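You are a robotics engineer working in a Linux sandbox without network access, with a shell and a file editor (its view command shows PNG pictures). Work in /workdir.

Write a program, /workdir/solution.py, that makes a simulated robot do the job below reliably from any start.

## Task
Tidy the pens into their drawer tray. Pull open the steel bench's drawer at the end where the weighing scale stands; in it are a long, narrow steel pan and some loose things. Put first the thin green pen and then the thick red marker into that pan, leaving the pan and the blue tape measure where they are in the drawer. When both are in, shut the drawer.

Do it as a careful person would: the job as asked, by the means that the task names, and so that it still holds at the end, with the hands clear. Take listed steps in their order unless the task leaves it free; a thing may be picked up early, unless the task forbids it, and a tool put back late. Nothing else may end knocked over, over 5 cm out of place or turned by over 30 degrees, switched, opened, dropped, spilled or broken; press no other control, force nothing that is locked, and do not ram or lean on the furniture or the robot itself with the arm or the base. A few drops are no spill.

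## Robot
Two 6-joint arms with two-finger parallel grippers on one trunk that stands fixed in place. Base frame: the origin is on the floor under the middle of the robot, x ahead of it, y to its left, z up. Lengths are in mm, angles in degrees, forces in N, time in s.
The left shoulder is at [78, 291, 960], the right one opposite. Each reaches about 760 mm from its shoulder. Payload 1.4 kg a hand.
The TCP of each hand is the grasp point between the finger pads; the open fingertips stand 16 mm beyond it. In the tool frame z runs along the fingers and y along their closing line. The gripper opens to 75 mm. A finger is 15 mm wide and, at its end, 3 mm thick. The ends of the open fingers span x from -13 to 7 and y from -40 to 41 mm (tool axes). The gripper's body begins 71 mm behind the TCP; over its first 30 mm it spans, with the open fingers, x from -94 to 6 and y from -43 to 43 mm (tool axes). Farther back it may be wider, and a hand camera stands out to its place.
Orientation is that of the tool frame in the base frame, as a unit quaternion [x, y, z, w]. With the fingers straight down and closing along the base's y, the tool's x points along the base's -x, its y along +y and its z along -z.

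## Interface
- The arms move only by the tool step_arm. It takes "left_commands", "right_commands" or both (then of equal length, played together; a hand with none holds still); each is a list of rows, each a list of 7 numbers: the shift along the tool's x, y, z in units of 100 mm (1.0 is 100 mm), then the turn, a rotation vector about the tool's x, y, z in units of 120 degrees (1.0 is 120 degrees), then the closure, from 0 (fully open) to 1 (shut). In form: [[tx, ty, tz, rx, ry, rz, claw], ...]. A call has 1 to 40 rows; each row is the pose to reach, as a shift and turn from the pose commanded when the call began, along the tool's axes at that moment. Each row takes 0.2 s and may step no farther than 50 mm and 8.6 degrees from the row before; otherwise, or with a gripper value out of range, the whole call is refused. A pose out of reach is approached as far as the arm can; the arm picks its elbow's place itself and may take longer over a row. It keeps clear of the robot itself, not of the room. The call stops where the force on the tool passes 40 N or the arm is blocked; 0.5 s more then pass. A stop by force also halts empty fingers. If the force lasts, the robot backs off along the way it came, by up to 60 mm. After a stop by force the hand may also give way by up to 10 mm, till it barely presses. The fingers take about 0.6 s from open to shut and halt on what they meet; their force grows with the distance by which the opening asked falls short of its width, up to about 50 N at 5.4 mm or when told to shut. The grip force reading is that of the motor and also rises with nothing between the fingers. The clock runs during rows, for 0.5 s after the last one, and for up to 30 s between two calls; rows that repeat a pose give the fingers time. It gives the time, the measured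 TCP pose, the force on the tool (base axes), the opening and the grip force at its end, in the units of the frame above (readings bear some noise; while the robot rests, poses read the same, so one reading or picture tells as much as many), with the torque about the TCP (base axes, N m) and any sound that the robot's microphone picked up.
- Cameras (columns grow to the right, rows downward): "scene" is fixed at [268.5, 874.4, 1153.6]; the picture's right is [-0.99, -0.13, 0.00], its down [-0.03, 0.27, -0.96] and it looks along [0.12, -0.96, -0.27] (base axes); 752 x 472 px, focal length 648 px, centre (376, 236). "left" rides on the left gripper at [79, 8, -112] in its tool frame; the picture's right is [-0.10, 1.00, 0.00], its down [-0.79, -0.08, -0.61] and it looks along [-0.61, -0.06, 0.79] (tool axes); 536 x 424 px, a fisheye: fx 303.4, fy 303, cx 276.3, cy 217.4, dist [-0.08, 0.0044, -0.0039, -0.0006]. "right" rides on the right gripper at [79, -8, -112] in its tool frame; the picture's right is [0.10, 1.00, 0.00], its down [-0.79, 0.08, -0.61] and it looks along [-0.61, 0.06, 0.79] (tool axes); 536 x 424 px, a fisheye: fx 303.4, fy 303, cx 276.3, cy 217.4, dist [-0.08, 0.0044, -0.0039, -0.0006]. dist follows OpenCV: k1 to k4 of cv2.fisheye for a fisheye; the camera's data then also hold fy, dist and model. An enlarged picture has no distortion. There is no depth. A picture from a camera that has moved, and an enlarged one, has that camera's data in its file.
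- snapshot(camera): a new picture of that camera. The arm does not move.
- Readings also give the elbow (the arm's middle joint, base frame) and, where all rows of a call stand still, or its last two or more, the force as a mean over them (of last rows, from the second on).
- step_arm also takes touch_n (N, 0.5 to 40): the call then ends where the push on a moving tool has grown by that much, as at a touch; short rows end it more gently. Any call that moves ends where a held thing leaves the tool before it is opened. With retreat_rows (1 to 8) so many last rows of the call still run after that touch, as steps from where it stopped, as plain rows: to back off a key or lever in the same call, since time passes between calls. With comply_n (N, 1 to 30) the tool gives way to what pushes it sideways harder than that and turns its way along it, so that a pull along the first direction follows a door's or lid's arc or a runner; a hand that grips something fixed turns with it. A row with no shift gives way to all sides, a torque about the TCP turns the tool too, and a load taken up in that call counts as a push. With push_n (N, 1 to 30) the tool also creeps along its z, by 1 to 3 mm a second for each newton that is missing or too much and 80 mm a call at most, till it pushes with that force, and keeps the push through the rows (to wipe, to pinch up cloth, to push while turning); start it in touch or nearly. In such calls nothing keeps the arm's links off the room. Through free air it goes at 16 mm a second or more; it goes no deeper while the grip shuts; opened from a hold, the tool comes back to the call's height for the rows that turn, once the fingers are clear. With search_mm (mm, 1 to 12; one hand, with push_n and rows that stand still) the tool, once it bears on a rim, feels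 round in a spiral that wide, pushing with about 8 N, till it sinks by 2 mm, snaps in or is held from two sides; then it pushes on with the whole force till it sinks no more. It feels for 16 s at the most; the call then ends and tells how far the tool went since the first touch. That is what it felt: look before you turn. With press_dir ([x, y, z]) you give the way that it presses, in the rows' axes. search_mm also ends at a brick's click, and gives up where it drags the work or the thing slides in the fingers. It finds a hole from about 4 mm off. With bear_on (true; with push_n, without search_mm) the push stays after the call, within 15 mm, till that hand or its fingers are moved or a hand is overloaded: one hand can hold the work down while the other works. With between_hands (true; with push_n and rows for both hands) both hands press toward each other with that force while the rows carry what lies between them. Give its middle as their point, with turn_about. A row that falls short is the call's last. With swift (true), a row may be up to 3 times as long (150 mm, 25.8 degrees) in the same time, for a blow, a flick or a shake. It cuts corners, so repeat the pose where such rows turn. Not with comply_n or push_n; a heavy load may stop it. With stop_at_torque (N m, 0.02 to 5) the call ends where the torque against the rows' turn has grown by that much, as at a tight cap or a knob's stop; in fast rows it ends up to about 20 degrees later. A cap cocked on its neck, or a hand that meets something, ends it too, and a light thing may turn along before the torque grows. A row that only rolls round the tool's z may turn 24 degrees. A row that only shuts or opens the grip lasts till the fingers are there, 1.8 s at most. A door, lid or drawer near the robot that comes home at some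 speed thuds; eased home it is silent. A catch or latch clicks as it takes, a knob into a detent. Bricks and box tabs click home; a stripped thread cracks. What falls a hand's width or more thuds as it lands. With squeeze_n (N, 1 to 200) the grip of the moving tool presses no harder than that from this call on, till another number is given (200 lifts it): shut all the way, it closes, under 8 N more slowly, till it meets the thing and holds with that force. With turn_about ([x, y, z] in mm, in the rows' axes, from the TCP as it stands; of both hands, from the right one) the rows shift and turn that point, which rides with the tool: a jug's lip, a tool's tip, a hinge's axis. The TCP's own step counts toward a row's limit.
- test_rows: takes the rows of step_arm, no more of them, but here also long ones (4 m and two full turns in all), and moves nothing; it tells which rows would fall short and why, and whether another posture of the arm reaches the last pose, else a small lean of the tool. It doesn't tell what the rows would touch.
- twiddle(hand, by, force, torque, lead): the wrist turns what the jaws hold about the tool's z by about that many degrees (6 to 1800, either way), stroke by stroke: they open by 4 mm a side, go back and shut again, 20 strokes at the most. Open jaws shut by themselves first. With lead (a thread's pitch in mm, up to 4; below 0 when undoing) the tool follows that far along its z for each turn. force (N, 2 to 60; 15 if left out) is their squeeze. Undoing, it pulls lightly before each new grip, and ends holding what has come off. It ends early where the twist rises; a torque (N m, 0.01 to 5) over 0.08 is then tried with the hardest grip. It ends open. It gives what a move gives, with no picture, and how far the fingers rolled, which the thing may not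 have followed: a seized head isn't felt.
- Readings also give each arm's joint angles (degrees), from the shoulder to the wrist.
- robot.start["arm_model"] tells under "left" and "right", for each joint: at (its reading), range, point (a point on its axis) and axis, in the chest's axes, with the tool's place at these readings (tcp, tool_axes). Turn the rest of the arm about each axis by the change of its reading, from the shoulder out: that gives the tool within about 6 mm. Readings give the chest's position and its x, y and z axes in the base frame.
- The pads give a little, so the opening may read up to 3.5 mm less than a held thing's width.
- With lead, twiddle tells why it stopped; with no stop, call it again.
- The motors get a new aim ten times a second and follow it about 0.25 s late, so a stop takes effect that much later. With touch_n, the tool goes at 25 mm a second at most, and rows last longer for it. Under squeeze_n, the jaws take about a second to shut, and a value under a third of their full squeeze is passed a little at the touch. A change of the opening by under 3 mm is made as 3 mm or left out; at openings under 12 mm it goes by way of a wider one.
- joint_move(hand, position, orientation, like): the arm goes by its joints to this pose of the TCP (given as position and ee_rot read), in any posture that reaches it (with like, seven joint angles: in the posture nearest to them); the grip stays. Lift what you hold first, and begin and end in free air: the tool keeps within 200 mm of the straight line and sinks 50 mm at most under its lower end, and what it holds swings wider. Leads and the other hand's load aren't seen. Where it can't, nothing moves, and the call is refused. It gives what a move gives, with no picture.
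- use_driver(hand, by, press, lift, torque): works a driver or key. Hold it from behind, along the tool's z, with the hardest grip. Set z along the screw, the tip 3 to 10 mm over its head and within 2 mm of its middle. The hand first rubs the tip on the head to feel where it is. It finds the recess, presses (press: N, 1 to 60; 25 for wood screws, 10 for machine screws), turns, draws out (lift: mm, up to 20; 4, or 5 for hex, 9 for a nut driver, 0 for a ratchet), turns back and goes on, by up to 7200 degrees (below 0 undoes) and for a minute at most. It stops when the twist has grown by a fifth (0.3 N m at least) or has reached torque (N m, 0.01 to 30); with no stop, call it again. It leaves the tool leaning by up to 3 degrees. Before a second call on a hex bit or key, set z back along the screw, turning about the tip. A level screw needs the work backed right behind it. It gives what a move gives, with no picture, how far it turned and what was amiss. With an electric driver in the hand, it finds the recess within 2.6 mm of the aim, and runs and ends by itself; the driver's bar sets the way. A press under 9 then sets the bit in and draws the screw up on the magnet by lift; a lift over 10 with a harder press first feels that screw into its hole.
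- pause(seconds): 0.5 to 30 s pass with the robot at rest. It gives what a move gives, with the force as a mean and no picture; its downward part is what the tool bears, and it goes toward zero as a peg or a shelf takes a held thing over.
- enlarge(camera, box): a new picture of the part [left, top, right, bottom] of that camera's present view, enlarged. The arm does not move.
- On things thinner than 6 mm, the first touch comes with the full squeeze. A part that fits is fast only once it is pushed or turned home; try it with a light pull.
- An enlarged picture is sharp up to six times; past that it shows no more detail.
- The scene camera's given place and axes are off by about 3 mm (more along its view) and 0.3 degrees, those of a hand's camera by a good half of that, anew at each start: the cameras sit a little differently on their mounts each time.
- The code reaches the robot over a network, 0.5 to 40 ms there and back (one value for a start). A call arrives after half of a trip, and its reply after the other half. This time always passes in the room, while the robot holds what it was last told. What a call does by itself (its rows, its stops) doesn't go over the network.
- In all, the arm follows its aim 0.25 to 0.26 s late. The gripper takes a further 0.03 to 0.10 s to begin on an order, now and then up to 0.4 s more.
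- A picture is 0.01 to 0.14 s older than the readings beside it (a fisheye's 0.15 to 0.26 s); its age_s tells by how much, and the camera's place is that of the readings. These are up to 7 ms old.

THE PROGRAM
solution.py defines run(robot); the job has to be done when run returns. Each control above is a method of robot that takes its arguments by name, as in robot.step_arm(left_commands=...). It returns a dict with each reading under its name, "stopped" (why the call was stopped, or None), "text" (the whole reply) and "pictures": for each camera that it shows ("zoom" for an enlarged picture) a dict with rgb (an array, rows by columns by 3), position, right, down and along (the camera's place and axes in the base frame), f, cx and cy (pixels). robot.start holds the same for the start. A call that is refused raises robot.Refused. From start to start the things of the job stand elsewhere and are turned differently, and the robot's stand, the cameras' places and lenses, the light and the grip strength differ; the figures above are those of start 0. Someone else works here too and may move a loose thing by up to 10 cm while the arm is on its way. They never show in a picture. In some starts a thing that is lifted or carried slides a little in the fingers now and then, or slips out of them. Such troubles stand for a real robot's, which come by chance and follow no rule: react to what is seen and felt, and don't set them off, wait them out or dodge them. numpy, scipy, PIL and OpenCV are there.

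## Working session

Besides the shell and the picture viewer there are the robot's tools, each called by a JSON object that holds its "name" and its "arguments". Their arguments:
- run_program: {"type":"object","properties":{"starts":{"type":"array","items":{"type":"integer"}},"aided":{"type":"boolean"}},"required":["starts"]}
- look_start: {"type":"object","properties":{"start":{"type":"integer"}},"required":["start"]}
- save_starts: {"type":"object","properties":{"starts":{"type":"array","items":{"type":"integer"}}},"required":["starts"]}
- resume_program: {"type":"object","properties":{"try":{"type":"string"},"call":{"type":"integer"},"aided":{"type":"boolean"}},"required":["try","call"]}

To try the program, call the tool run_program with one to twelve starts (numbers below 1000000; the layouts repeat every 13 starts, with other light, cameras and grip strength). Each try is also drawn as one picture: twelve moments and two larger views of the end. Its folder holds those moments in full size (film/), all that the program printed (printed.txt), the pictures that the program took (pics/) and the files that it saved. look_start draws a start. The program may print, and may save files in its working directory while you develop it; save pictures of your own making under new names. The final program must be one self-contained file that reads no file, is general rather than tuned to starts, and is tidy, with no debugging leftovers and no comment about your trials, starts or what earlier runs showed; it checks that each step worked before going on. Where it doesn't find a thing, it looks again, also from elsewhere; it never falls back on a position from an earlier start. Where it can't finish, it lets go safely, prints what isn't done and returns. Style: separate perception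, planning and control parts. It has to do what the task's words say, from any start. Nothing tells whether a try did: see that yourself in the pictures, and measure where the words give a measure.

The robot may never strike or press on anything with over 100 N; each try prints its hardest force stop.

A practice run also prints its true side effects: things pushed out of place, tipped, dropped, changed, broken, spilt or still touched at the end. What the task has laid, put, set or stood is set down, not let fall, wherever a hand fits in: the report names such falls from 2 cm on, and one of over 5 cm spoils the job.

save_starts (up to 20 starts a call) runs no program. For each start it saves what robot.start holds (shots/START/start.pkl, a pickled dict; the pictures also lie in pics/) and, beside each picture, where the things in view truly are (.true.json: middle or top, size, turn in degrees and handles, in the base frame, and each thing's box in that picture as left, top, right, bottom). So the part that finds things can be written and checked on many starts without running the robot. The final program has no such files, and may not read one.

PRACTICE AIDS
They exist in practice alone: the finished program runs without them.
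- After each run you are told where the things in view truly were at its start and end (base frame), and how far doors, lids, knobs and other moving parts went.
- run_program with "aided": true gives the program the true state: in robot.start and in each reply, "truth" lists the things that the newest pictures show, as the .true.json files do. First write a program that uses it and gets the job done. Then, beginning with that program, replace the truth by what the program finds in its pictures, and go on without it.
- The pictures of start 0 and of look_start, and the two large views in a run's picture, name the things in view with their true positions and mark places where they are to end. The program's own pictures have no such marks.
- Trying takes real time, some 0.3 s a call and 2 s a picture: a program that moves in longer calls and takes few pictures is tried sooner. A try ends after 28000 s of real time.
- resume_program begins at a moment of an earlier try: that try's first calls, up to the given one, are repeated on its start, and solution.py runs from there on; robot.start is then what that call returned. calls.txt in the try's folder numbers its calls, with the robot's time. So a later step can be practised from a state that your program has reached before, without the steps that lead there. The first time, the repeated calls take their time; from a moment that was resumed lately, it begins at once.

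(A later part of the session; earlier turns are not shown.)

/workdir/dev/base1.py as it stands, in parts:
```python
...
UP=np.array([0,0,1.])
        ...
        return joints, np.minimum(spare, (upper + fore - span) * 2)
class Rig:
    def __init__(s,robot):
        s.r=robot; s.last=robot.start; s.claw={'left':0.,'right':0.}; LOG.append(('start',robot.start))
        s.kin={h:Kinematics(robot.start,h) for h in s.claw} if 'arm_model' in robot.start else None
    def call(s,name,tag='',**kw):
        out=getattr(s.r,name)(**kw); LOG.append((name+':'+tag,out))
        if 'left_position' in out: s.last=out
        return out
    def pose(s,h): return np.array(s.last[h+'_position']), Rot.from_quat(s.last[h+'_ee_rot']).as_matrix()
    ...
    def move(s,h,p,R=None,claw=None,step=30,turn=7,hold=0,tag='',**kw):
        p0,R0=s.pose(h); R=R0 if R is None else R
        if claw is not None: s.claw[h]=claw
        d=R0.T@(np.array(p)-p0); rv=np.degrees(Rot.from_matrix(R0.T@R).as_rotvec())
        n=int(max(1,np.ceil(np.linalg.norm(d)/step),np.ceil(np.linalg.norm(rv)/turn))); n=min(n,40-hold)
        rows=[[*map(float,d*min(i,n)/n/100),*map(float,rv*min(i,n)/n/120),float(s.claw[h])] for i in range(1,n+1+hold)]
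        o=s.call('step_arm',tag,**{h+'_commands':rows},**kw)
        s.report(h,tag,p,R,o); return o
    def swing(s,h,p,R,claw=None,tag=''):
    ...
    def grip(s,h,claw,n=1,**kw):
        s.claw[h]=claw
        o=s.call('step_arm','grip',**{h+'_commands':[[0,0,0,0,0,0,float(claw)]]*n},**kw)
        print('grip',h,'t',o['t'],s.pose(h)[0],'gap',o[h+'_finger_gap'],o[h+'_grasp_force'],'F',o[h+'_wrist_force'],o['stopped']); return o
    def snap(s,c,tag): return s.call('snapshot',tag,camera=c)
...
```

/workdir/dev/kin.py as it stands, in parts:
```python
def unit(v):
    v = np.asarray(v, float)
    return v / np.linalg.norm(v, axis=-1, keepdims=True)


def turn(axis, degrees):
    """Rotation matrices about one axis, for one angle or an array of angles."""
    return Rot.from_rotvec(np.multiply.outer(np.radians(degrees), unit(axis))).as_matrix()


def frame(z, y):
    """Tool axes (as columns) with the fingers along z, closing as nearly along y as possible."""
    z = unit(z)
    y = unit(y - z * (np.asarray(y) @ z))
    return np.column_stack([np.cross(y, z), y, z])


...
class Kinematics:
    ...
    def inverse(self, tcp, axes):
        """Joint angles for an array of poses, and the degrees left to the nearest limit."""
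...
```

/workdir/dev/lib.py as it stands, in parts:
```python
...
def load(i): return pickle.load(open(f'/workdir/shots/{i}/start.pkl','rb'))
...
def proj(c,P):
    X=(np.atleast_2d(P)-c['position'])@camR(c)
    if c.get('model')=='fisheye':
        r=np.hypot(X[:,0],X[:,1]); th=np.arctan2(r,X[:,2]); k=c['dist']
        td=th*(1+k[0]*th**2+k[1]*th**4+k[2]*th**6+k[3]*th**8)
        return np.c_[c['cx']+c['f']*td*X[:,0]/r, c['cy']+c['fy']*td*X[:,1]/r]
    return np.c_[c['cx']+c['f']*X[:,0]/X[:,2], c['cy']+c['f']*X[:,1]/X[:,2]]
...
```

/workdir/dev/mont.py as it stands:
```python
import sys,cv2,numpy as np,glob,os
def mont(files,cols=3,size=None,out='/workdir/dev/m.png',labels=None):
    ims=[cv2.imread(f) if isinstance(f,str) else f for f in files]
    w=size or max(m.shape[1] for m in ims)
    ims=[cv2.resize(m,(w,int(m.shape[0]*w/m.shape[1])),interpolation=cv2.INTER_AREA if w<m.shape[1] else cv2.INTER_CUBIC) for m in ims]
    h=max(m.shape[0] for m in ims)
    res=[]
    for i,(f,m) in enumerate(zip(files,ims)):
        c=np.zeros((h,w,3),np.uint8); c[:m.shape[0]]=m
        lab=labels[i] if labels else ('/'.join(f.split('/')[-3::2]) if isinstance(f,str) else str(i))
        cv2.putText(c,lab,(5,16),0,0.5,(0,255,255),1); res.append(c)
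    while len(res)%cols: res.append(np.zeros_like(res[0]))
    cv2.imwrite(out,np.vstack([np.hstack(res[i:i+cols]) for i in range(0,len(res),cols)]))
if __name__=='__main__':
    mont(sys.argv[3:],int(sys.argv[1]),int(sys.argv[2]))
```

View /workdir/dev/m.png

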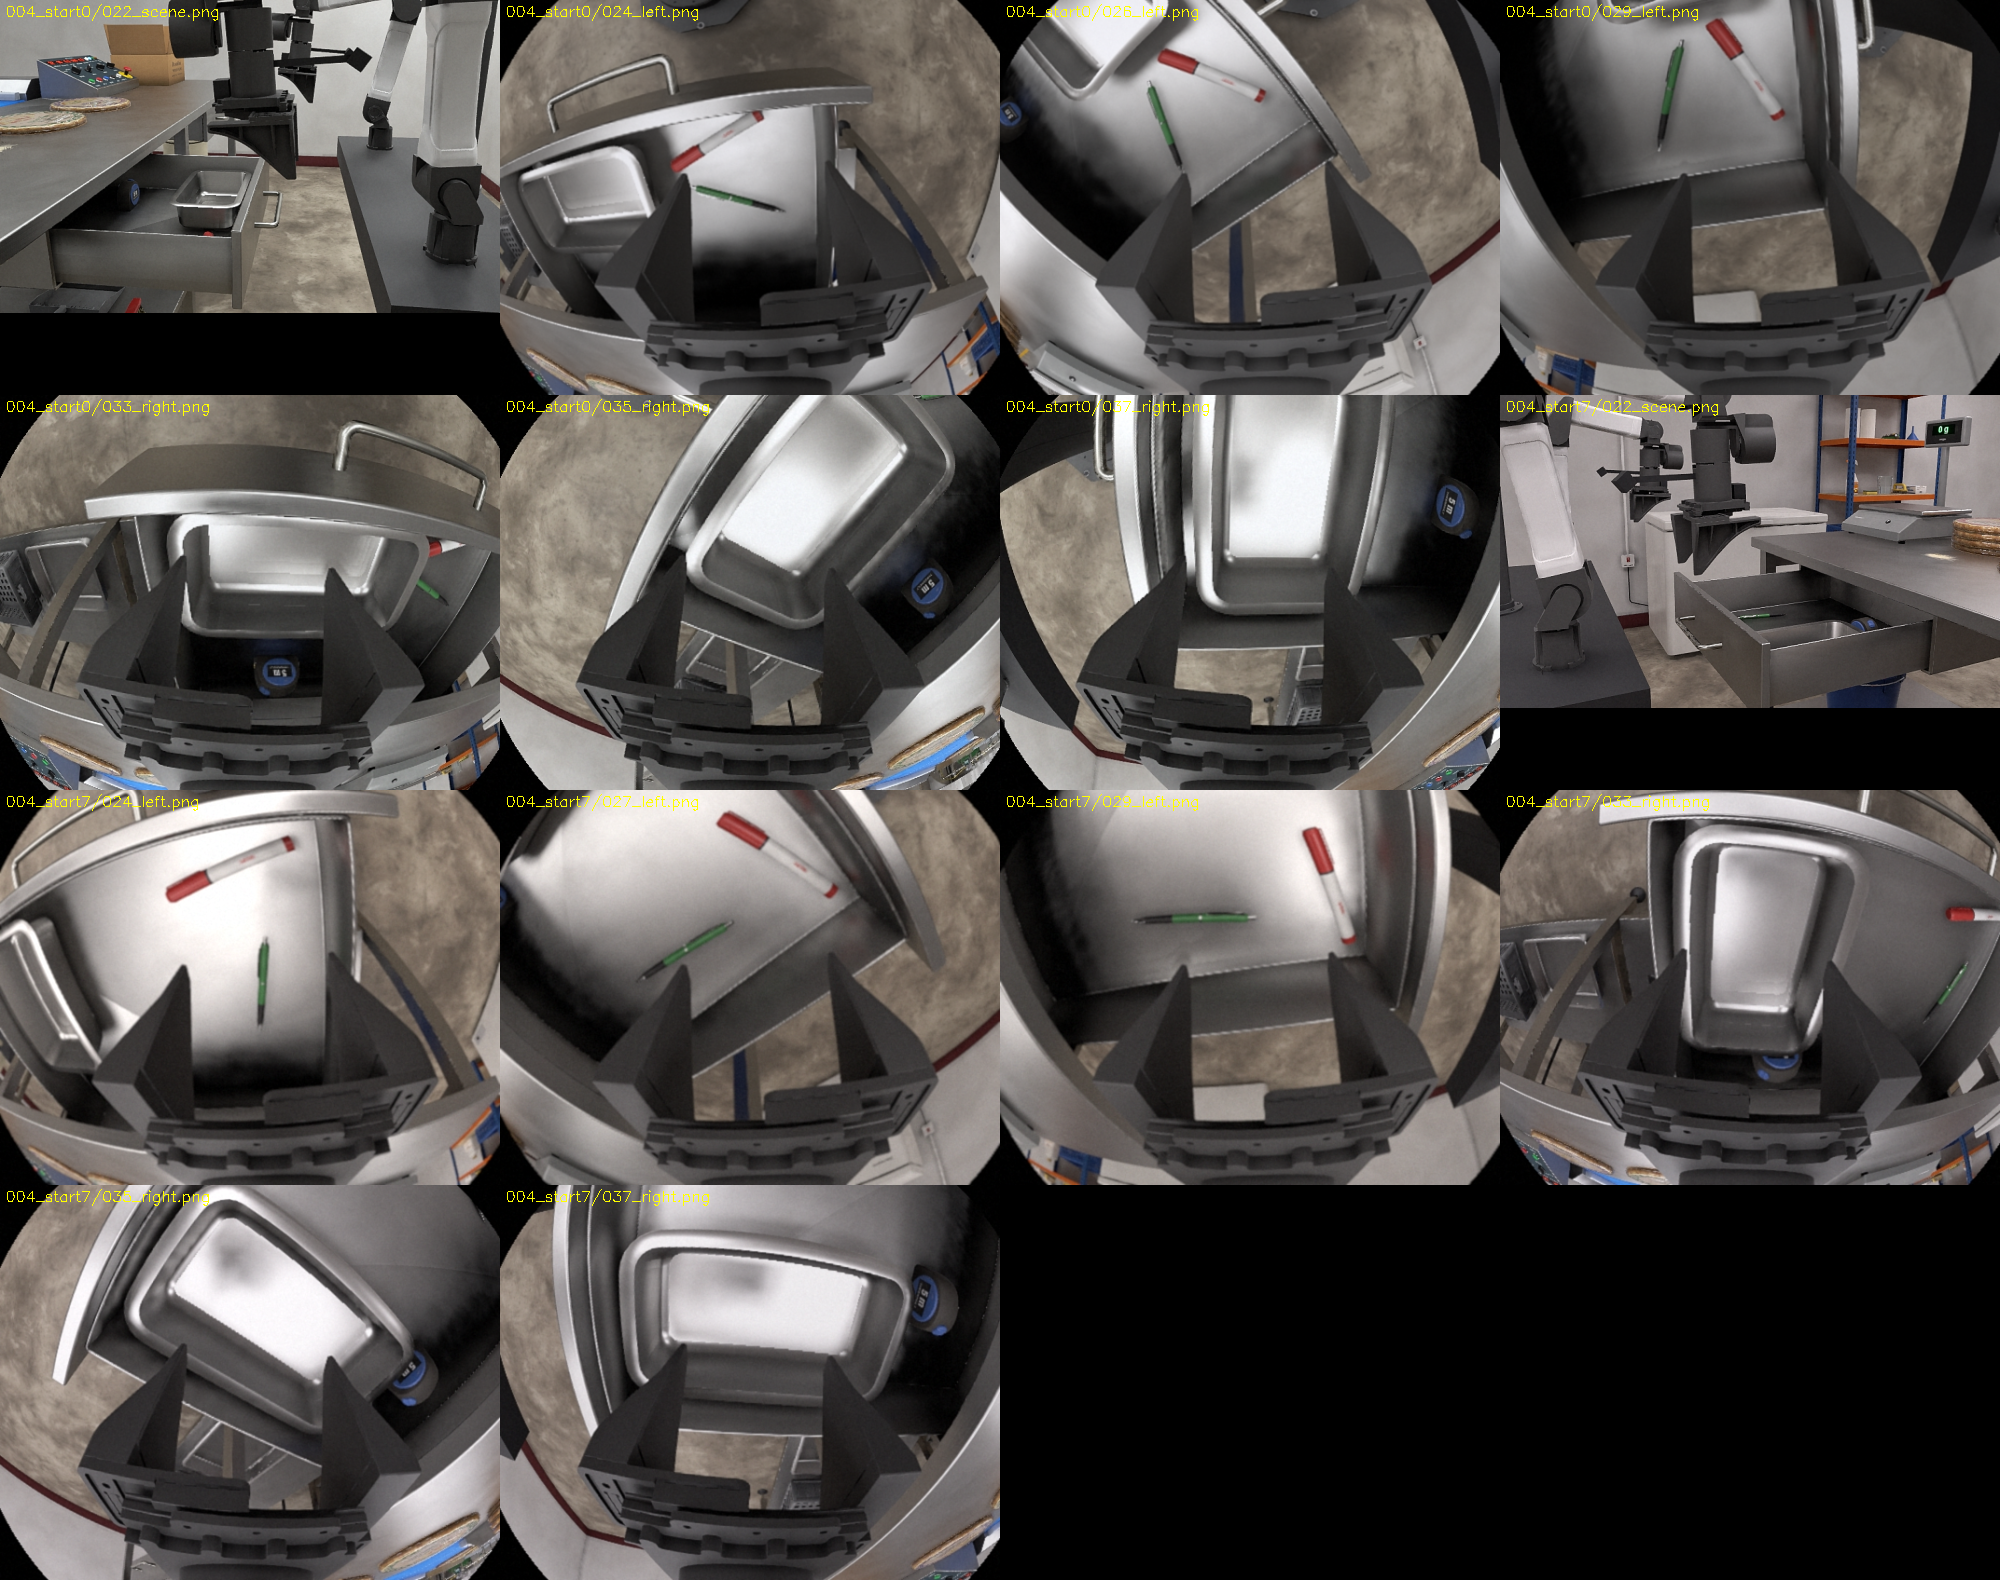

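```bash
cd /workdir; cat > dev/mkbase.sh <<'EOF'
python3 - <<'PY'
s=open('/workdir/dev/base1.py').read()
a=s.index('def unit'); b=s.index('class Rig')
open('/workdir/dev/base1.py','w').write(s[:a]+open('/workdir/dev/kin.py').read()+s[b:])
PY
EOF
sh dev/mkbase.sh
cat > dev/e2.py <<'EOF'
def go(robot):
    g=Rig(robot)
    H=np.array([t for t in robot.start['truth'] if t['name']=='tool drawer'][0]['handles'][0])
    DOWN=frame([0,0,-1],[0,1,0])
    def HR(t): t=np.radians(t); return frame([np.cos(t),0,-np.sin(t)],[-np.sin(t),0,-np.cos(t)])
    R=HR(40)
    G=H+[0,-35,0]
    g.swing('left',[280,330,1000],DOWN,tag='aside')
    g.swing('right',[430,-100,900],R,tag='view0'); g.snap('right','view0')
    g.move('right',G-R[:,2]*150,R,tag='view1'); g.snap('right','view1')
    g.move('right',G-R[:,2]*60,R,claw=0.3,tag='pre'); g.snap('right','view2')
    g.move('right',G,R,step=10,tag='at'); g.snap('right','view3')
    g.grip('right',1)
    g.move('right',g.pose('right')[0]+[-240,0,0],step=12,comply_n=10,tag='pull')
    p=g.pose('right')[0]
    g.grip('right',0.5)
    R=HR(68)
    g.move('right',p,R,tag='repitch'); g.snap('right','view4')
    g.grip('right',1)
    o=g.move('right',g.pose('right')[0]*[0,1,1]+[H[0]-395,0,0],step=8,comply_n=10,tag='pull'); print([k+o[k] for k in o if 'out of reach' in k])
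    g.snap('right','view5')
    g.grip('right',0.5)
    g.move('right',g.pose('right')[0]-R[:,2]*30,tag='off')
    g.move('right',g.pose('right')[0]+[0,0,100],tag='off')
    g.swing('right',[250,-330,1000],DOWN,claw=0,tag='away')
    g.snap('scene','open')
    F=H[0]-380+58
    for h,sg in (('left',1),('right',-1)):
      for i,(yaw,tilt,cam) in enumerate(((-80,15,[F+90,H[1]+sg*230,1110]),(-35,5,[F+30,H[1]+sg*200,1100]),(0,0,[F+10,H[1]+sg*130,1080]),(70,-10,[F+80,H[1]+sg*20,1080]))):
        Rv=turn(UP,yaw*sg)@turn([0,1,0],-tilt)@DOWN
        p=np.array(cam)-Rv@[79,8*sg,-112]
        while g.kin[h].inverse(p,Rv)[1][0]<3 and p[2]>900: p[2]-=5
        g.swing(h,p,Rv,tag='look'); g.snap(h,f'look{h}{i}')
      g.swing(h,[250,330*sg,1000],DOWN,tag='away')
EOF
cat dev/base1.py dev/e2.py > solution.py
```

```text
(no output)
```

{"name": "run_program", "arguments": {"starts": [13,1,2], "aided": true}}

```text
start 13: the program ran to its end; ended at 53 s after 40 calls; force stops 0; side effects: none; picture: runs/005_start13/film.png
truly, at the start (base frame, mm): tool drawer middle [816.0, 0.0, 771.0], slid to 0.0 (shut 0.0, open 380.0)
truly, at the end (base frame, mm): tool drawer middle [599.0, 0.0, 771.0], slid to 217.3 (shut 0.0, open 380.0); pen middle [622.0, 129.0, 740.0], turned 65.0 degrees; small steel pan middle [573.0, -100.0, 767.0], turned -90.0 degrees; marker pen middle [528.0, 113.0, 744.0], turned -65.0 degrees
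truly, parts that move: tool drawer slides from 0 (shut) to 380 (open) mm: 0 at the start, 0 to 217.3 on the way, 217.3 at the end; bucket handle turns from 93 (shut) to -93 (open) degrees: 93 at the start, 93 to 93 on the way, 93 at the end
t [-0.9  0.9  0.3] F [-5.0, -4.0, 0.9] gap 52.9 0.1 stop None
at right t 10.2 aim [626. -35. 790.] err [2.6 4.  3.8] rot [ 0.5 -1.  -0.2] F [-1.8, -0.5, 2.3] gap 52.9 0.0 stop None
grip right t 11.1 [626.8 -30.4 790. ] gap 11.9 50.3 F [-2.9, -1.7, 1.3] None
pull right t 15.6 aim [386.8 -30.4 790. ] err [23.  -1.2  3.7] rot [-1.8 -2.5 -0.2] F [10.9, 1.2, -0.4] gap 11.5 50.0 stop None
grip right t 16.6 [392.6 -25.1 785.2] gap 37.8 0.0 F [0.7, 1.5, -1.9] None
repitch right t 18.1 aim [409.8 -31.6 793.7] err [-19.4  -2.2  -5.6] rot [-0.7  3.6  0.9] F [-4.2, 1.5, 0.9] gap 37.4 0.1 stop None
grip right t 19.0 [401.8 -32.8 792.6] gap 0.0 34.3 F [-4.3, -3.3, 0.6] None
pull right t 24.0 aim [231.  -32.8 792.6] err [12.8 -0.8 -3.6] rot [ 0.1 -1.6 -1.2] F [5.1, 3.1, -3.2] gap 0.0 34.3 stop None
[]
grip right t 25.1 [243.9 -34.1 790. ] gap 38.2 0.1 F [4.2, 0.9, -2.5] None
off right t 25.9 aim [232.7 -34.1 817.8] err [  8.8  -3.  -16. ] rot [-0.3 -0.8 -0.3] F [5.6, -0.7, -1.6] gap 38.2 0.0 stop None
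off right t 27.2 aim [241.5 -37.1 901.8] err [-4.6 -0.4 -1.7] rot [-0.4  2.2  1.1] F [1.0, -0.3, -3.2] gap 38.2 0.1 stop None
away right t 30.3 aim [ 250 -330 1000] err [ 1.4  3.8 -4.2] rot [0.3 0.8 0.9] F [1.1, 1.9, -4.6] gap 74.9 0.2 stop None
look left t 33.1 aim [ 404.4  124.9 1022.3] err [-1.9  0.3  5. ] rot [-0.  -0.9  0.3] F [-3.3, 2.0, -1.7] gap 74.9 0.2 stop None
look left t 35.1 aim [401.9 142.7 995.3] err [-1.2 -2.1  0.1] rot [-0.7  0.2 -0.8] F [-0.6, -0.9, 0.8] gap 74.9 0.1 stop None
look left t 36.6 aim [393. 122. 968.] err [ 1.9 -0.5  3. ] rot [-0.3 -0.8 -0.2] F [-0.4, -0.5, 1.6] gap 74.9 0.0 stop None
look left t 39.2 aim [411.5  72.1 956. ] err [ -1.    1.7 -10.7] rot [1.7 1.2 0. ] F [6.5, -2.9, 0.8] gap 74.9 0.0 stop None
away left t 41.8 aim [ 250  330 1000] err [-0.3 -1.5  1. ] rot [-1.1 -0.5  0.7] F [3.9, -0.3, 3.2] gap 74.9 0.0 stop None
look right t 44.5 aim [ 404.4 -124.9 1022.3] err [-1.7 -4.8  9. ] rot [ 0.2 -0.6 -0.8] F [-7.9, -4.1, -6.0] gap 74.9 0.1 stop None
look right t 46.5 aim [ 401.9 -142.7  995.3] err [1.1 4.5 1.1] rot [ 0.4 -0.3  0.9] F [-1.7, -1.3, 0.0] gap 74.9 0.1 stop None
look right t 48.0 aim [ 393. -122.  968.] err [0.8 0.1 1.6] rot [ 0.1 -0.5  0.2] F [-9.0, -2.5, -2.0] gap 74.9 0.0 stop None
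look right t 50.6 aim [411.5 -72.1 956. ] err [ 1.7 -1.1 -9.7] rot [-0.9  1.1 -0.1] F [4.6, 2.3, 0.8] gap 74.9 0.1 stop None
away right t 53.1 aim [ 250 -330 1000] err [0.8 1.8 1.1] rot [ 0.7 -1.  -0.6] F [4.2, 1.7, 2.2] gap 74.9 0.0 stop None

start 1: the program ran to its end; ended at 54 s after 40 calls; force stops 0; side effects: none; picture: runs/005_start1/film.png
truly, at the start (base frame, mm): tool drawer middle [816.0, -50.0, 771.0], slid to 0.0 (shut 0.0, open 380.0)
truly, at the end (base frame, mm): tool drawer middle [459.0, -50.0, 771.0], slid to 356.9 (shut 0.0, open 380.0); pen middle [543.0, 171.0, 740.0], turned -14.0 degrees; small steel pan middle [481.0, -111.0, 767.0], turned -72.0 degrees; marker pen middle [367.0, 121.0, 744.0], turned -86.0 degrees
truly, parts that move: tool drawer slides from 0 (shut) to 380 (open) mm: 0 at the start, 0 to 356.9 on the way, 356.9 at the end; bucket handle turns from 93 (shut) to -93 (open) degrees: 93 at the start, 93 to 93 on the way, 93 at the end
3.5, 3.2] gap 52.9 0.1 stop None
grip right t 11.2 [627.8 -83.1 793.2] gap 11.8 49.9 F [-4.9, -0.9, 1.7] None
pull right t 15.7 aim [387.8 -83.1 793.2] err [14.4  6.4 -2.1] rot [ 1.4 -0.2  1.6] F [13.0, 1.7, -1.7] gap 11.8 50.5 stop None
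grip right t 17.5 [403.7 -77.6 791. ] gap 37.8 0.0 F [0.6, -1.5, 0.5] None
repitch right t 19.0 aim [402.2 -76.7 791.1] err [-13.7  -6.6   3.3] rot [-1.7 -0.7 -1.6] F [-2.7, -3.8, 1.8] gap 37.8 0.6 stop None
grip right t 20.0 [398.8 -81.6 798.6] gap 12.0 49.7 F [2.1, -0.3, -0.1] None
pull right t 24.5 aim [231.  -81.6 798.6] err [24.4  0.3  0. ] rot [-1.2 -1.6 -0.4] F [12.6, 3.6, -8.9] gap 11.8 49.6 stop None
["right hand out of reach, approached as far as the arm canrow 20 (row 20: the arm would meet the robot's body; short by 5.0 mm and 0.0 degrees)"]
grip right t 25.5 [238.5 -80.2 799.9] gap 37.8 0.6 F [2.8, 2.3, -1.3] None
off right t 26.2 aim [227.3 -80.2 827.7] err [  2.6  -2.4 -23.6] rot [-0.5  1.5 -0. ] F [2.3, 1.0, -1.8] gap 37.8 0.1 stop None
off right t 27.5 aim [229.9 -82.6 904.1] err [-0.6 -3.8 -0.7] rot [-0.3  0.3 -0.1] F [0.3, -1.8, -3.2] gap 37.8 0.1 stop None
away right t 30.7 aim [ 250 -330 1000] err [ 0.3  1.  -6.3] rot [0.9 0.9 0.6] F [1.5, 0.9, -0.1] gap 74.8 0.0 stop None
look left t 33.5 aim [ 404.4   74.9 1017.3] err [-0.2  1.   4.8] rot [-0.  -0.7  0.1] F [-3.4, 3.5, -2.7] gap 75.0 0.0 stop None
look left t 35.5 aim [401.9  92.7 985.3] err [-1.6 -3.   1.9] rot [-0.6 -0.  -0.6] F [-5.3, 3.3, -2.4] gap 75.0 0.0 stop None
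look left t 37.1 aim [393.  72. 958.] err [-1.6  0.3  0.2] rot [0.  0.1 0.1] F [-7.2, 5.5, -2.9] gap 75.0 0.0 stop None
look left t 39.7 aim [411.5  22.1 956. ] err [ 0.8  0.9 -9.2] rot [ 1.   0.9 -0. ] F [7.5, -3.9, 1.2] gap 75.0 0.2 stop None
away left t 42.4 aim [ 250  330 1000] err [ 0.3 -0.2 -0.9] rot [-0.7 -0.8  0.6] F [3.1, -0.3, 0.7] gap 75.0 0.1 stop None
look right t 45.4 aim [ 404.4 -174.9 1022.3] err [ 2.6 -4.2  4.5] rot [ 0.2 -0.8 -0.8] F [-7.0, -2.3, -4.7] gap 74.8 0.2 stop None
look right t 47.4 aim [ 401.9 -192.7  995.3] err [-2.3  3.1  3.5] rot [ 0.3 -0.1  0.9] F [-2.8, -1.0, -0.9] gap 74.8 0.0 stop None
look right t 49.0 aim [ 393. -172.  968.] err [1.  2.4 1.1] rot [ 0.1 -0.1  0.2] F [3.0, 0.3, 1.3] gap 74.8 0.0 stop None
look right t 51.6 aim [ 411.5 -122.1  956. ] err [ 0.  -2.8 -8.5] rot [-0.9  0.9 -0.1] F [8.0, 2.1, 1.7] gap 74.8 0.0 stop None
away right t 54.2 aim [ 250 -330 1000] err [2.6 2.2 0.1] rot [ 0.8 -0.6 -0.9] F [3.8, 1.4, 1.7] gap 74.8 0.1 stop None

start 2: the program ran to its end; ended at 56 s after 40 calls; force stops 0; side effects: none; picture: runs/005_start2/film.png
truly, at the start (base frame, mm): tool drawer middle [866.0, -50.0, 771.0], slid to 0.0 (shut 0.0, open 380.0)
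truly, at the end (base frame, mm): tool drawer middle [496.0, -50.0, 771.0], slid to 370.1 (shut 0.0, open 380.0); pen middle [484.0, 116.0, 740.0], turned 139.0 degrees; small steel pan middle [587.0, -132.0, 767.0], turned -84.0 degrees; marker pen middle [381.0, -5.0, 744.0], turned -86.0 degrees
truly, parts that move: tool drawer slides from 0 (shut) to 380 (open) mm: 0 at the start, 0 to 370.1 on the way, 370.1 at the end; bucket handle turns from 93 (shut) to -93 (open) degrees: 93 at the start, 93 to 93 on the way, 93 at the end
] F [-9.0, -5.6, 2.5] gap 52.9 0.1 stop None
at right t 10.7 aim [676. -85. 790.] err [ 1.4  0.  -0.1] rot [-0.  -0.1 -0.1] F [-7.3, -3.9, 2.0] gap 52.9 0.1 stop None
grip right t 11.8 [684.6 -83.  798.5] gap 10.1 58.8 F [-5.5, -2.4, 1.5] None
pull right t 16.6 aim [444.6 -83.  798.5] err [10.5  5.9 -2.6] rot [2.1 0.2 1.1] F [12.7, 3.1, -2.8] gap 10.1 59.2 stop None
grip right t 18.4 [456.4 -78.7 796. ] gap 37.8 0.0 F [-0.1, -0.3, 0.5] None
repitch right t 19.9 aim [455.1 -77.1 795.9] err [-16.5  -7.7   2.2] rot [ 0.4 -1.1  0.3] F [-0.2, 0.0, 0.8] gap 38.2 0.8 stop None
grip right t 20.9 [449.1 -82.4 802.2] gap 11.9 58.8 F [0.9, -0.8, 0.1] None
pull right t 25.8 aim [281.  -82.4 802.2] err [12.4  4.5 -1.4] rot [ 0.8 -0.2  0. ] F [13.1, 3.0, -9.6] gap 11.9 59.5 stop None
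[]
grip right t 26.8 [279.2 -81.6 805. ] gap 38.2 1.1 F [3.3, 2.0, -2.7] None
off right t 27.5 aim [268.  -81.6 832.8] err [-8.7 -9.3 -3.3] rot [-1.7  2.1 -0.1] F [0.8, -0.5, -2.2] gap 37.8 0.1 stop None
off right t 28.8 aim [259.3 -90.9 929.5] err [-0.1 -0.4 -1. ] rot [0.2 0.3 0. ] F [0.0, -1.6, -2.7] gap 37.8 0.1 stop None
away right t 32.0 aim [ 250 -330 1000] err [ 0.4  2.1 -2.5] rot [0.6 0.6 0.8] F [-3.3, 1.1, -4.7] gap 74.9 0.1 stop None
look left t 35.0 aim [454.4  74.9 982.3] err [-3.2  1.9  3.6] rot [-0.  -0.6  0.1] F [-10.1, 3.5, -4.0] gap 74.9 0.1 stop None
look left t 37.0 aim [451.9  92.7 945.3] err [-1.  -3.4  0.8] rot [-0.5 -0.  -0.9] F [2.7, -2.1, 1.7] gap 74.9 0.1 stop None
look left t 38.6 aim [443.  72. 908.] err [-0.4  0.5  0.4] rot [0.2 0.5 0.1] F [-10.6, 5.9, -2.8] gap 74.9 0.1 stop None
look left t 41.2 aim [461.5  22.1 936. ] err [  0.5   1.  -10.5] rot [ 1.   0.6 -0. ] F [-0.7, -0.1, -1.4] gap 74.9 0.1 stop None
away left t 44.2 aim [ 250  330 1000] err [-1.3 -2.9  2.1] rot [-0.7 -0.2  0.6] F [2.6, -1.8, 2.3] gap 74.9 0.1 stop None
look right t 46.9 aim [ 454.4 -174.9 1002.3] err [ 5.3 -4.3  7.8] rot [ 0.4 -1.8 -1.5] F [-8.5, -3.4, -4.9] gap 74.9 0.1 stop None
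look right t 48.9 aim [ 451.9 -192.7  980.3] err [ 3.1  4.7 -0.8] rot [ 0.9 -0.9  1.2] F [-11.9, -4.0, -5.0] gap 74.9 0.0 stop None
look right t 50.5 aim [ 443. -172.  953.] err [ 6.6  2.5 -0.6] rot [ 0.6 -1.8  0.2] F [-0.8, -0.4, -1.6] gap 74.9 0.0 stop None
look right t 53.1 aim [ 461.5 -122.1  956. ] err [-0.6 -1.8 -9.7] rot [-1.1  1.3 -0.2] F [3.5, 2.7, -0.8] gap 74.9 0.0 stop None
away right t 55.7 aim [ 250 -330 1000] err [-11.7  -0.4  18. ] rot [-0.2  2.9 -0.3] F [-0.4, 1.7, 1.8] gap 74.9 0.0 stop None
```

```bash
cd /workdir; ls runs; python3 dev/mont.py 4 500 $(ls runs/005_start1/pics/*.png | tail -8) $(ls runs/005_start2/pics/*.png | tail -8)
```

```text
002_start1
003_start4
004_start0
004_start7
005_start1
005_start13
005_start2
```

View /workdir/dev/m.png

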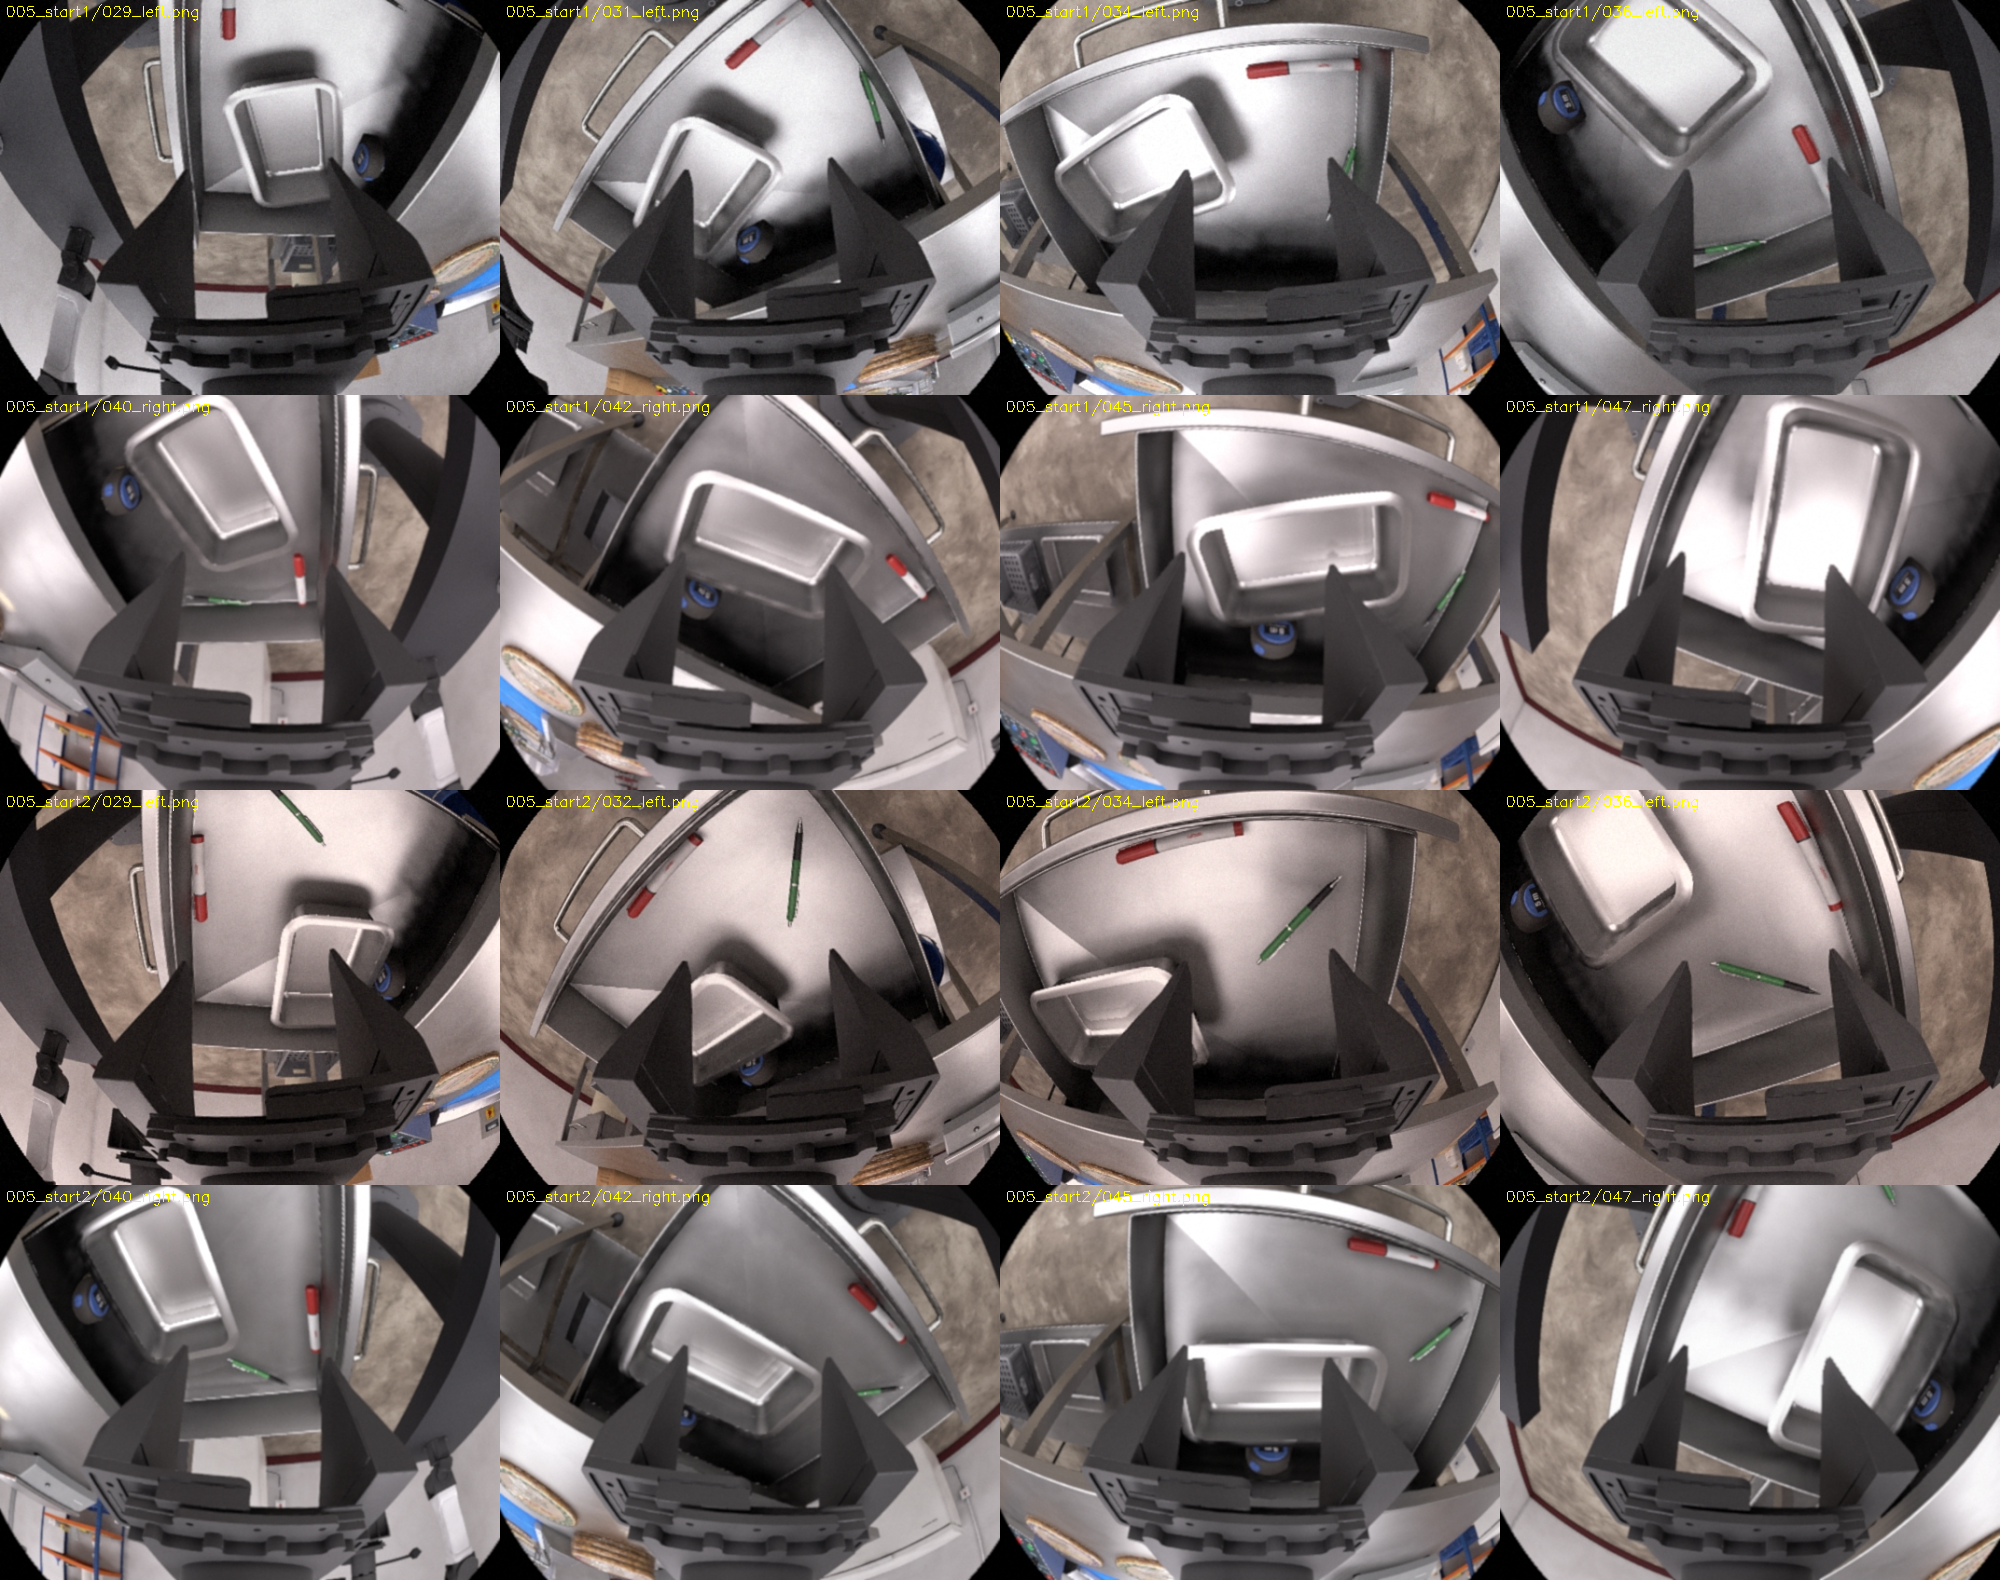

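```bash
cd /workdir; cat > dev/e3.py <<'EOF'
def zoom(g,cam,P,half,tag):
    c=g.snap(cam,tag)['pictures'][cam]
    X=(np.array(P)-c['position'])@np.array([c['right'],c['down'],c['along']]).T
    u=c['cx']+c['f']*X[0]/X[2]; v=c['cy']+c['f']*X[1]/X[2]
    g.call('enlarge',tag,camera=cam,box=[int(max(0,u-half)),int(max(0,v-half)),int(min(751,u+half)),int(min(471,v+half))])
def go(robot):
    g=Rig(robot)
    H=np.array([t for t in robot.start['truth'] if t['name']=='tool drawer'][0]['handles'][0])
    DOWN=frame([0,0,-1],[0,1,0])
    def HR(t): t=np.radians(t); return frame([np.cos(t),0,-np.sin(t)],[-np.sin(t),0,-np.cos(t)])
    R=HR(40)
    G=H+[0,-35,0]
    g.swing('right',[250,-330,1000],DOWN,tag='away')
    C=np.array(robot.start['pictures']['scene']['position'])
    P=np.array([330,250,880.])
    v=P-C; az=np.degrees(np.arctan2(v[1],v[0]))+90
    for yaw,claw in ((0,0),(0,1),(90,0),(90,0.6),(-90,0)):
        Rv=turn(UP,az+yaw)@DOWN
        g.swing('left',P,Rv,claw=claw,tag='show'); g.grip('left',claw,n=3)
        zoom(g,'scene',P+Rv@[-20,0,-110],165,f'hand{yaw}_{claw}')
        g.snap('left',f'own{claw}')
    g.swing('left',[100,520,1000],DOWN,tag='aside')
    zoom(g,'scene',H,120,'shut')
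    g.swing('right',[430,-100,900],R,tag='view0')
    g.move('right',G-R[:,2]*60,R,claw=0.3,tag='pre')
    g.move('right',G,R,step=10,tag='at')
    g.grip('right',1)
    g.move('right',g.pose('right')[0]+[-300,0,0],step=12,tag='pull')
    g.move('right',g.pose('right')[0]+[15,0,0],step=12,tag='unload')
    g.grip('right',0.3)
    g.move('right',g.pose('right')[0]-R[:,2]*30,tag='off')
    g.move('right',g.pose('right')[0]+[0,0,100],tag='off')
    g.swing('right',[250,-330,1000],DOWN,claw=0,tag='away')
    zoom(g,'scene',H+[-230,250,0],70,'corner')
    zoom(g,'scene',H+[-230,-250,30],50,'farcorner')
    zoom(g,'scene',H+[10,250,30],90,'rear')
    zoom(g,'scene',H+[-130,-100,0],70,'pan')
EOF
cat dev/base1.py dev/e3.py > solution.py
```

```text
(no output)
```

{"name": "run_program", "arguments": {"starts": [0], "aided": true}}

```text
start 0: the program ran to its end; ended at 47 s after 47 calls; force stops 0; side effects: none; picture: runs/006_start0/film.png
truly, at the start (base frame, mm): tool drawer middle [816.0, 0.0, 771.0], slid to 0.0 (shut 0.0, open 380.0)
truly, at the end (base frame, mm): tool drawer middle [540.0, 0.0, 771.0], slid to 276.1 (shut 0.0, open 380.0); pen middle [563.0, 129.0, 740.0], turned 65.0 degrees; small steel pan middle [514.0, -100.0, 767.0], turned -90.0 degrees; marker pen middle [469.0, 113.0, 744.0], turned -65.0 degrees
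truly, parts that move: tool drawer slides from 0 (shut) to 380 (open) mm: 0 at the start, 0 to 276.1 on the way, 276.1 at the end; bucket handle turns from 93 (shut) to -93 (open) degrees: 93 at the start, 93 to 93 on the way, 93 at the end
away right t 2.0 aim [ 250 -330 1000] err [ 3.  -0.9  0. ] rot [-0.6 -0.2 -0.1] F [3.4, 1.1, 1.9] gap 75.0 0.0 stop None
show left t 3.6 aim [330. 250. 880.] err [ 1.5 -0.2  3.2] rot [ 0.  -0.6 -0. ] F [4.1, -1.7, 1.5] gap 75.0 0.1 stop None
grip left t 4.8 [330.6 249.8 882.4] gap 75.0 0.1 F [-0.2, -0.9, 0.4] None
show left t 6.3 aim [330. 250. 880.] err [ 0.8 -0.3  0.8] rot [ 0.  -0.5 -0. ] F [-1.5, -1.6, 2.4] gap 0.0 38.7 stop None
grip left t 7.5 [330.7 249.6 880.9] gap 0.0 38.0 F [-0.4, -0.5, 2.4] None
show left t 10.7 aim [330. 250. 880.] err [-1.1  0.1 -5.1] rot [-0.1  1.3 -0.5] F [4.4, -1.1, 0.2] gap 74.6 0.2 stop None
grip left t 11.9 [328.8 250.3 874.9] gap 74.6 0.0 F [3.7, -0.5, 0.8] None
show left t 12.9 aim [330. 250. 880.] err [0.3 0.3 0.8] rot [-0.1 -0.5  0.2] F [1.4, -1.1, -0.2] gap 30.3 0.1 stop None
grip left t 14.1 [330.3 250.3 880.8] gap 30.3 0.0 F [2.3, 0.2, 0.1] None
show left t 19.8 aim [330. 250. 880.] err [-0.3  0.9  0.4] rot [-0.1 -0.6  0.5] F [0.5, 0.4, -0.5] gap 75.0 0.0 stop None
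grip left t 21.0 [329.6 250.9 880.4] gap 75.0 0.2 F [-0.8, 0.7, 1.1] None
aside left t 24.2 aim [ 100  520 1000] err [ 3.4 -0.2 -0.9] rot [-0.1  0.6 -0.9] F [0.6, 0.7, -1.0] gap 75.0 0.0 stop None
view0 right t 28.1 aim [ 430 -100  900] err [-1.9  2.2  3.8] rot [ 1.   0.3 -0.3] F [1.3, 0.4, 2.4] gap 75.0 0.1 stop None
pre right t 30.0 aim [580.  -35.  828.6] err [-3.3 -0.2  1.8] rot [ 0.  -0.6  0. ] F [-7.2, -6.4, 2.2] gap 53.0 0.1 stop None
at right t 32.0 aim [626. -35. 790.] err [1.9 2.3 0.6] rot [-0.2  0.1  0.4] F [-7.5, -5.1, 2.0] gap 53.0 0.0 stop None
grip right t 33.1 [627.9 -33.2 789.4] gap 11.9 49.8 F [-4.9, -2.2, 1.6] None
pull right t 38.7 aim [327.9 -33.2 789.4] err [24.6 -2.8  6.8] rot [-1.7 -3.  -1.1] F [16.7, 0.5, 0.5] gap 12.1 49.9 stop None
unload right t 39.6 aim [367.5 -36.  796.2] err [-14.4   0.3  -1.2] rot [-0.3  0.3  0.1] F [3.8, -1.9, 1.0] gap 11.9 49.6 stop None
grip right t 40.5 [347.  -30.  787.5] gap 51.9 0.1 F [1.0, 1.2, 0.6] None
off right t 41.3 aim [324.  -30.  806.8] err [-3.3  0.1 -7. ] rot [-0.2  1.3  0.5] F [1.5, 0.3, -3.6] gap 51.9 0.1 stop None
off right t 42.6 aim [320.7 -29.9 899.8] err [-1.5 -2.  -2.3] rot [-0.4  0.4 -0. ] F [0.4, -2.8, -2.3] gap 51.9 0.1 stop None
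away right t 46.2 aim [ 250 -330 1000] err [-1.8  2.3  0.1] rot [ 0.2 -0.5  0.2] F [1.7, 0.7, 0.4] gap 75.0 0.0 stop None
```

```bash
cd /workdir; ls runs/006_start0/pics/*zoom.png; python3 - <<'EOF'
import sys; sys.path.insert(0,'dev')
from lib import *
from mont import mont
L=pickle.load(open('runs/006_start0/log.pkl','rb'))
ims=[];last=None
for n,o in L:
    if 'left_position' in o: last=o
    if n.startswith('enlarge:hand'):
        c=o['pictures']['zoom']; im=c['rgb'][:,:,::-1].copy()
        im=(255*(im/255.)**0.6).astype(np.uint8)
        p=np.array(last['left_position']); R=Rot.from_quat(last['left_ee_rot']).as_matrix()
        side='hand0' in n
        for a in range(-140,141,20):
            for z in range(-280,21,20):
                uv=proj(c,p+R@([a,0,z] if side else [-44,a,z]))[0]
                cv2.circle(im,tuple(uv.round().astype(int)),3 if (a%100==0 and z%100==0) else 1,(0,255,255) if a or z else (0,0,255),-1)
        ims.append(im); print(im.shape)
mont(ims[:4],2)
EOF
```

```text
runs/006_start0/pics/005_zoom.png
runs/006_start0/pics/010_zoom.png
runs/006_start0/pics/015_zoom.png
runs/006_start0/pics/020_zoom.png
runs/006_start0/pics/026_zoom.png
runs/006_start0/pics/030_zoom.png
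runs/006_start0/pics/045_zoom.png
runs/006_start0/pics/047_zoom.png
runs/006_start0/pics/049_zoom.png
runs/006_start0/pics/051_zoom.png
(472, 752, 3)
(472, 752, 3)
(472, 752, 3)
(472, 752, 3)
(472, 752, 3)
```

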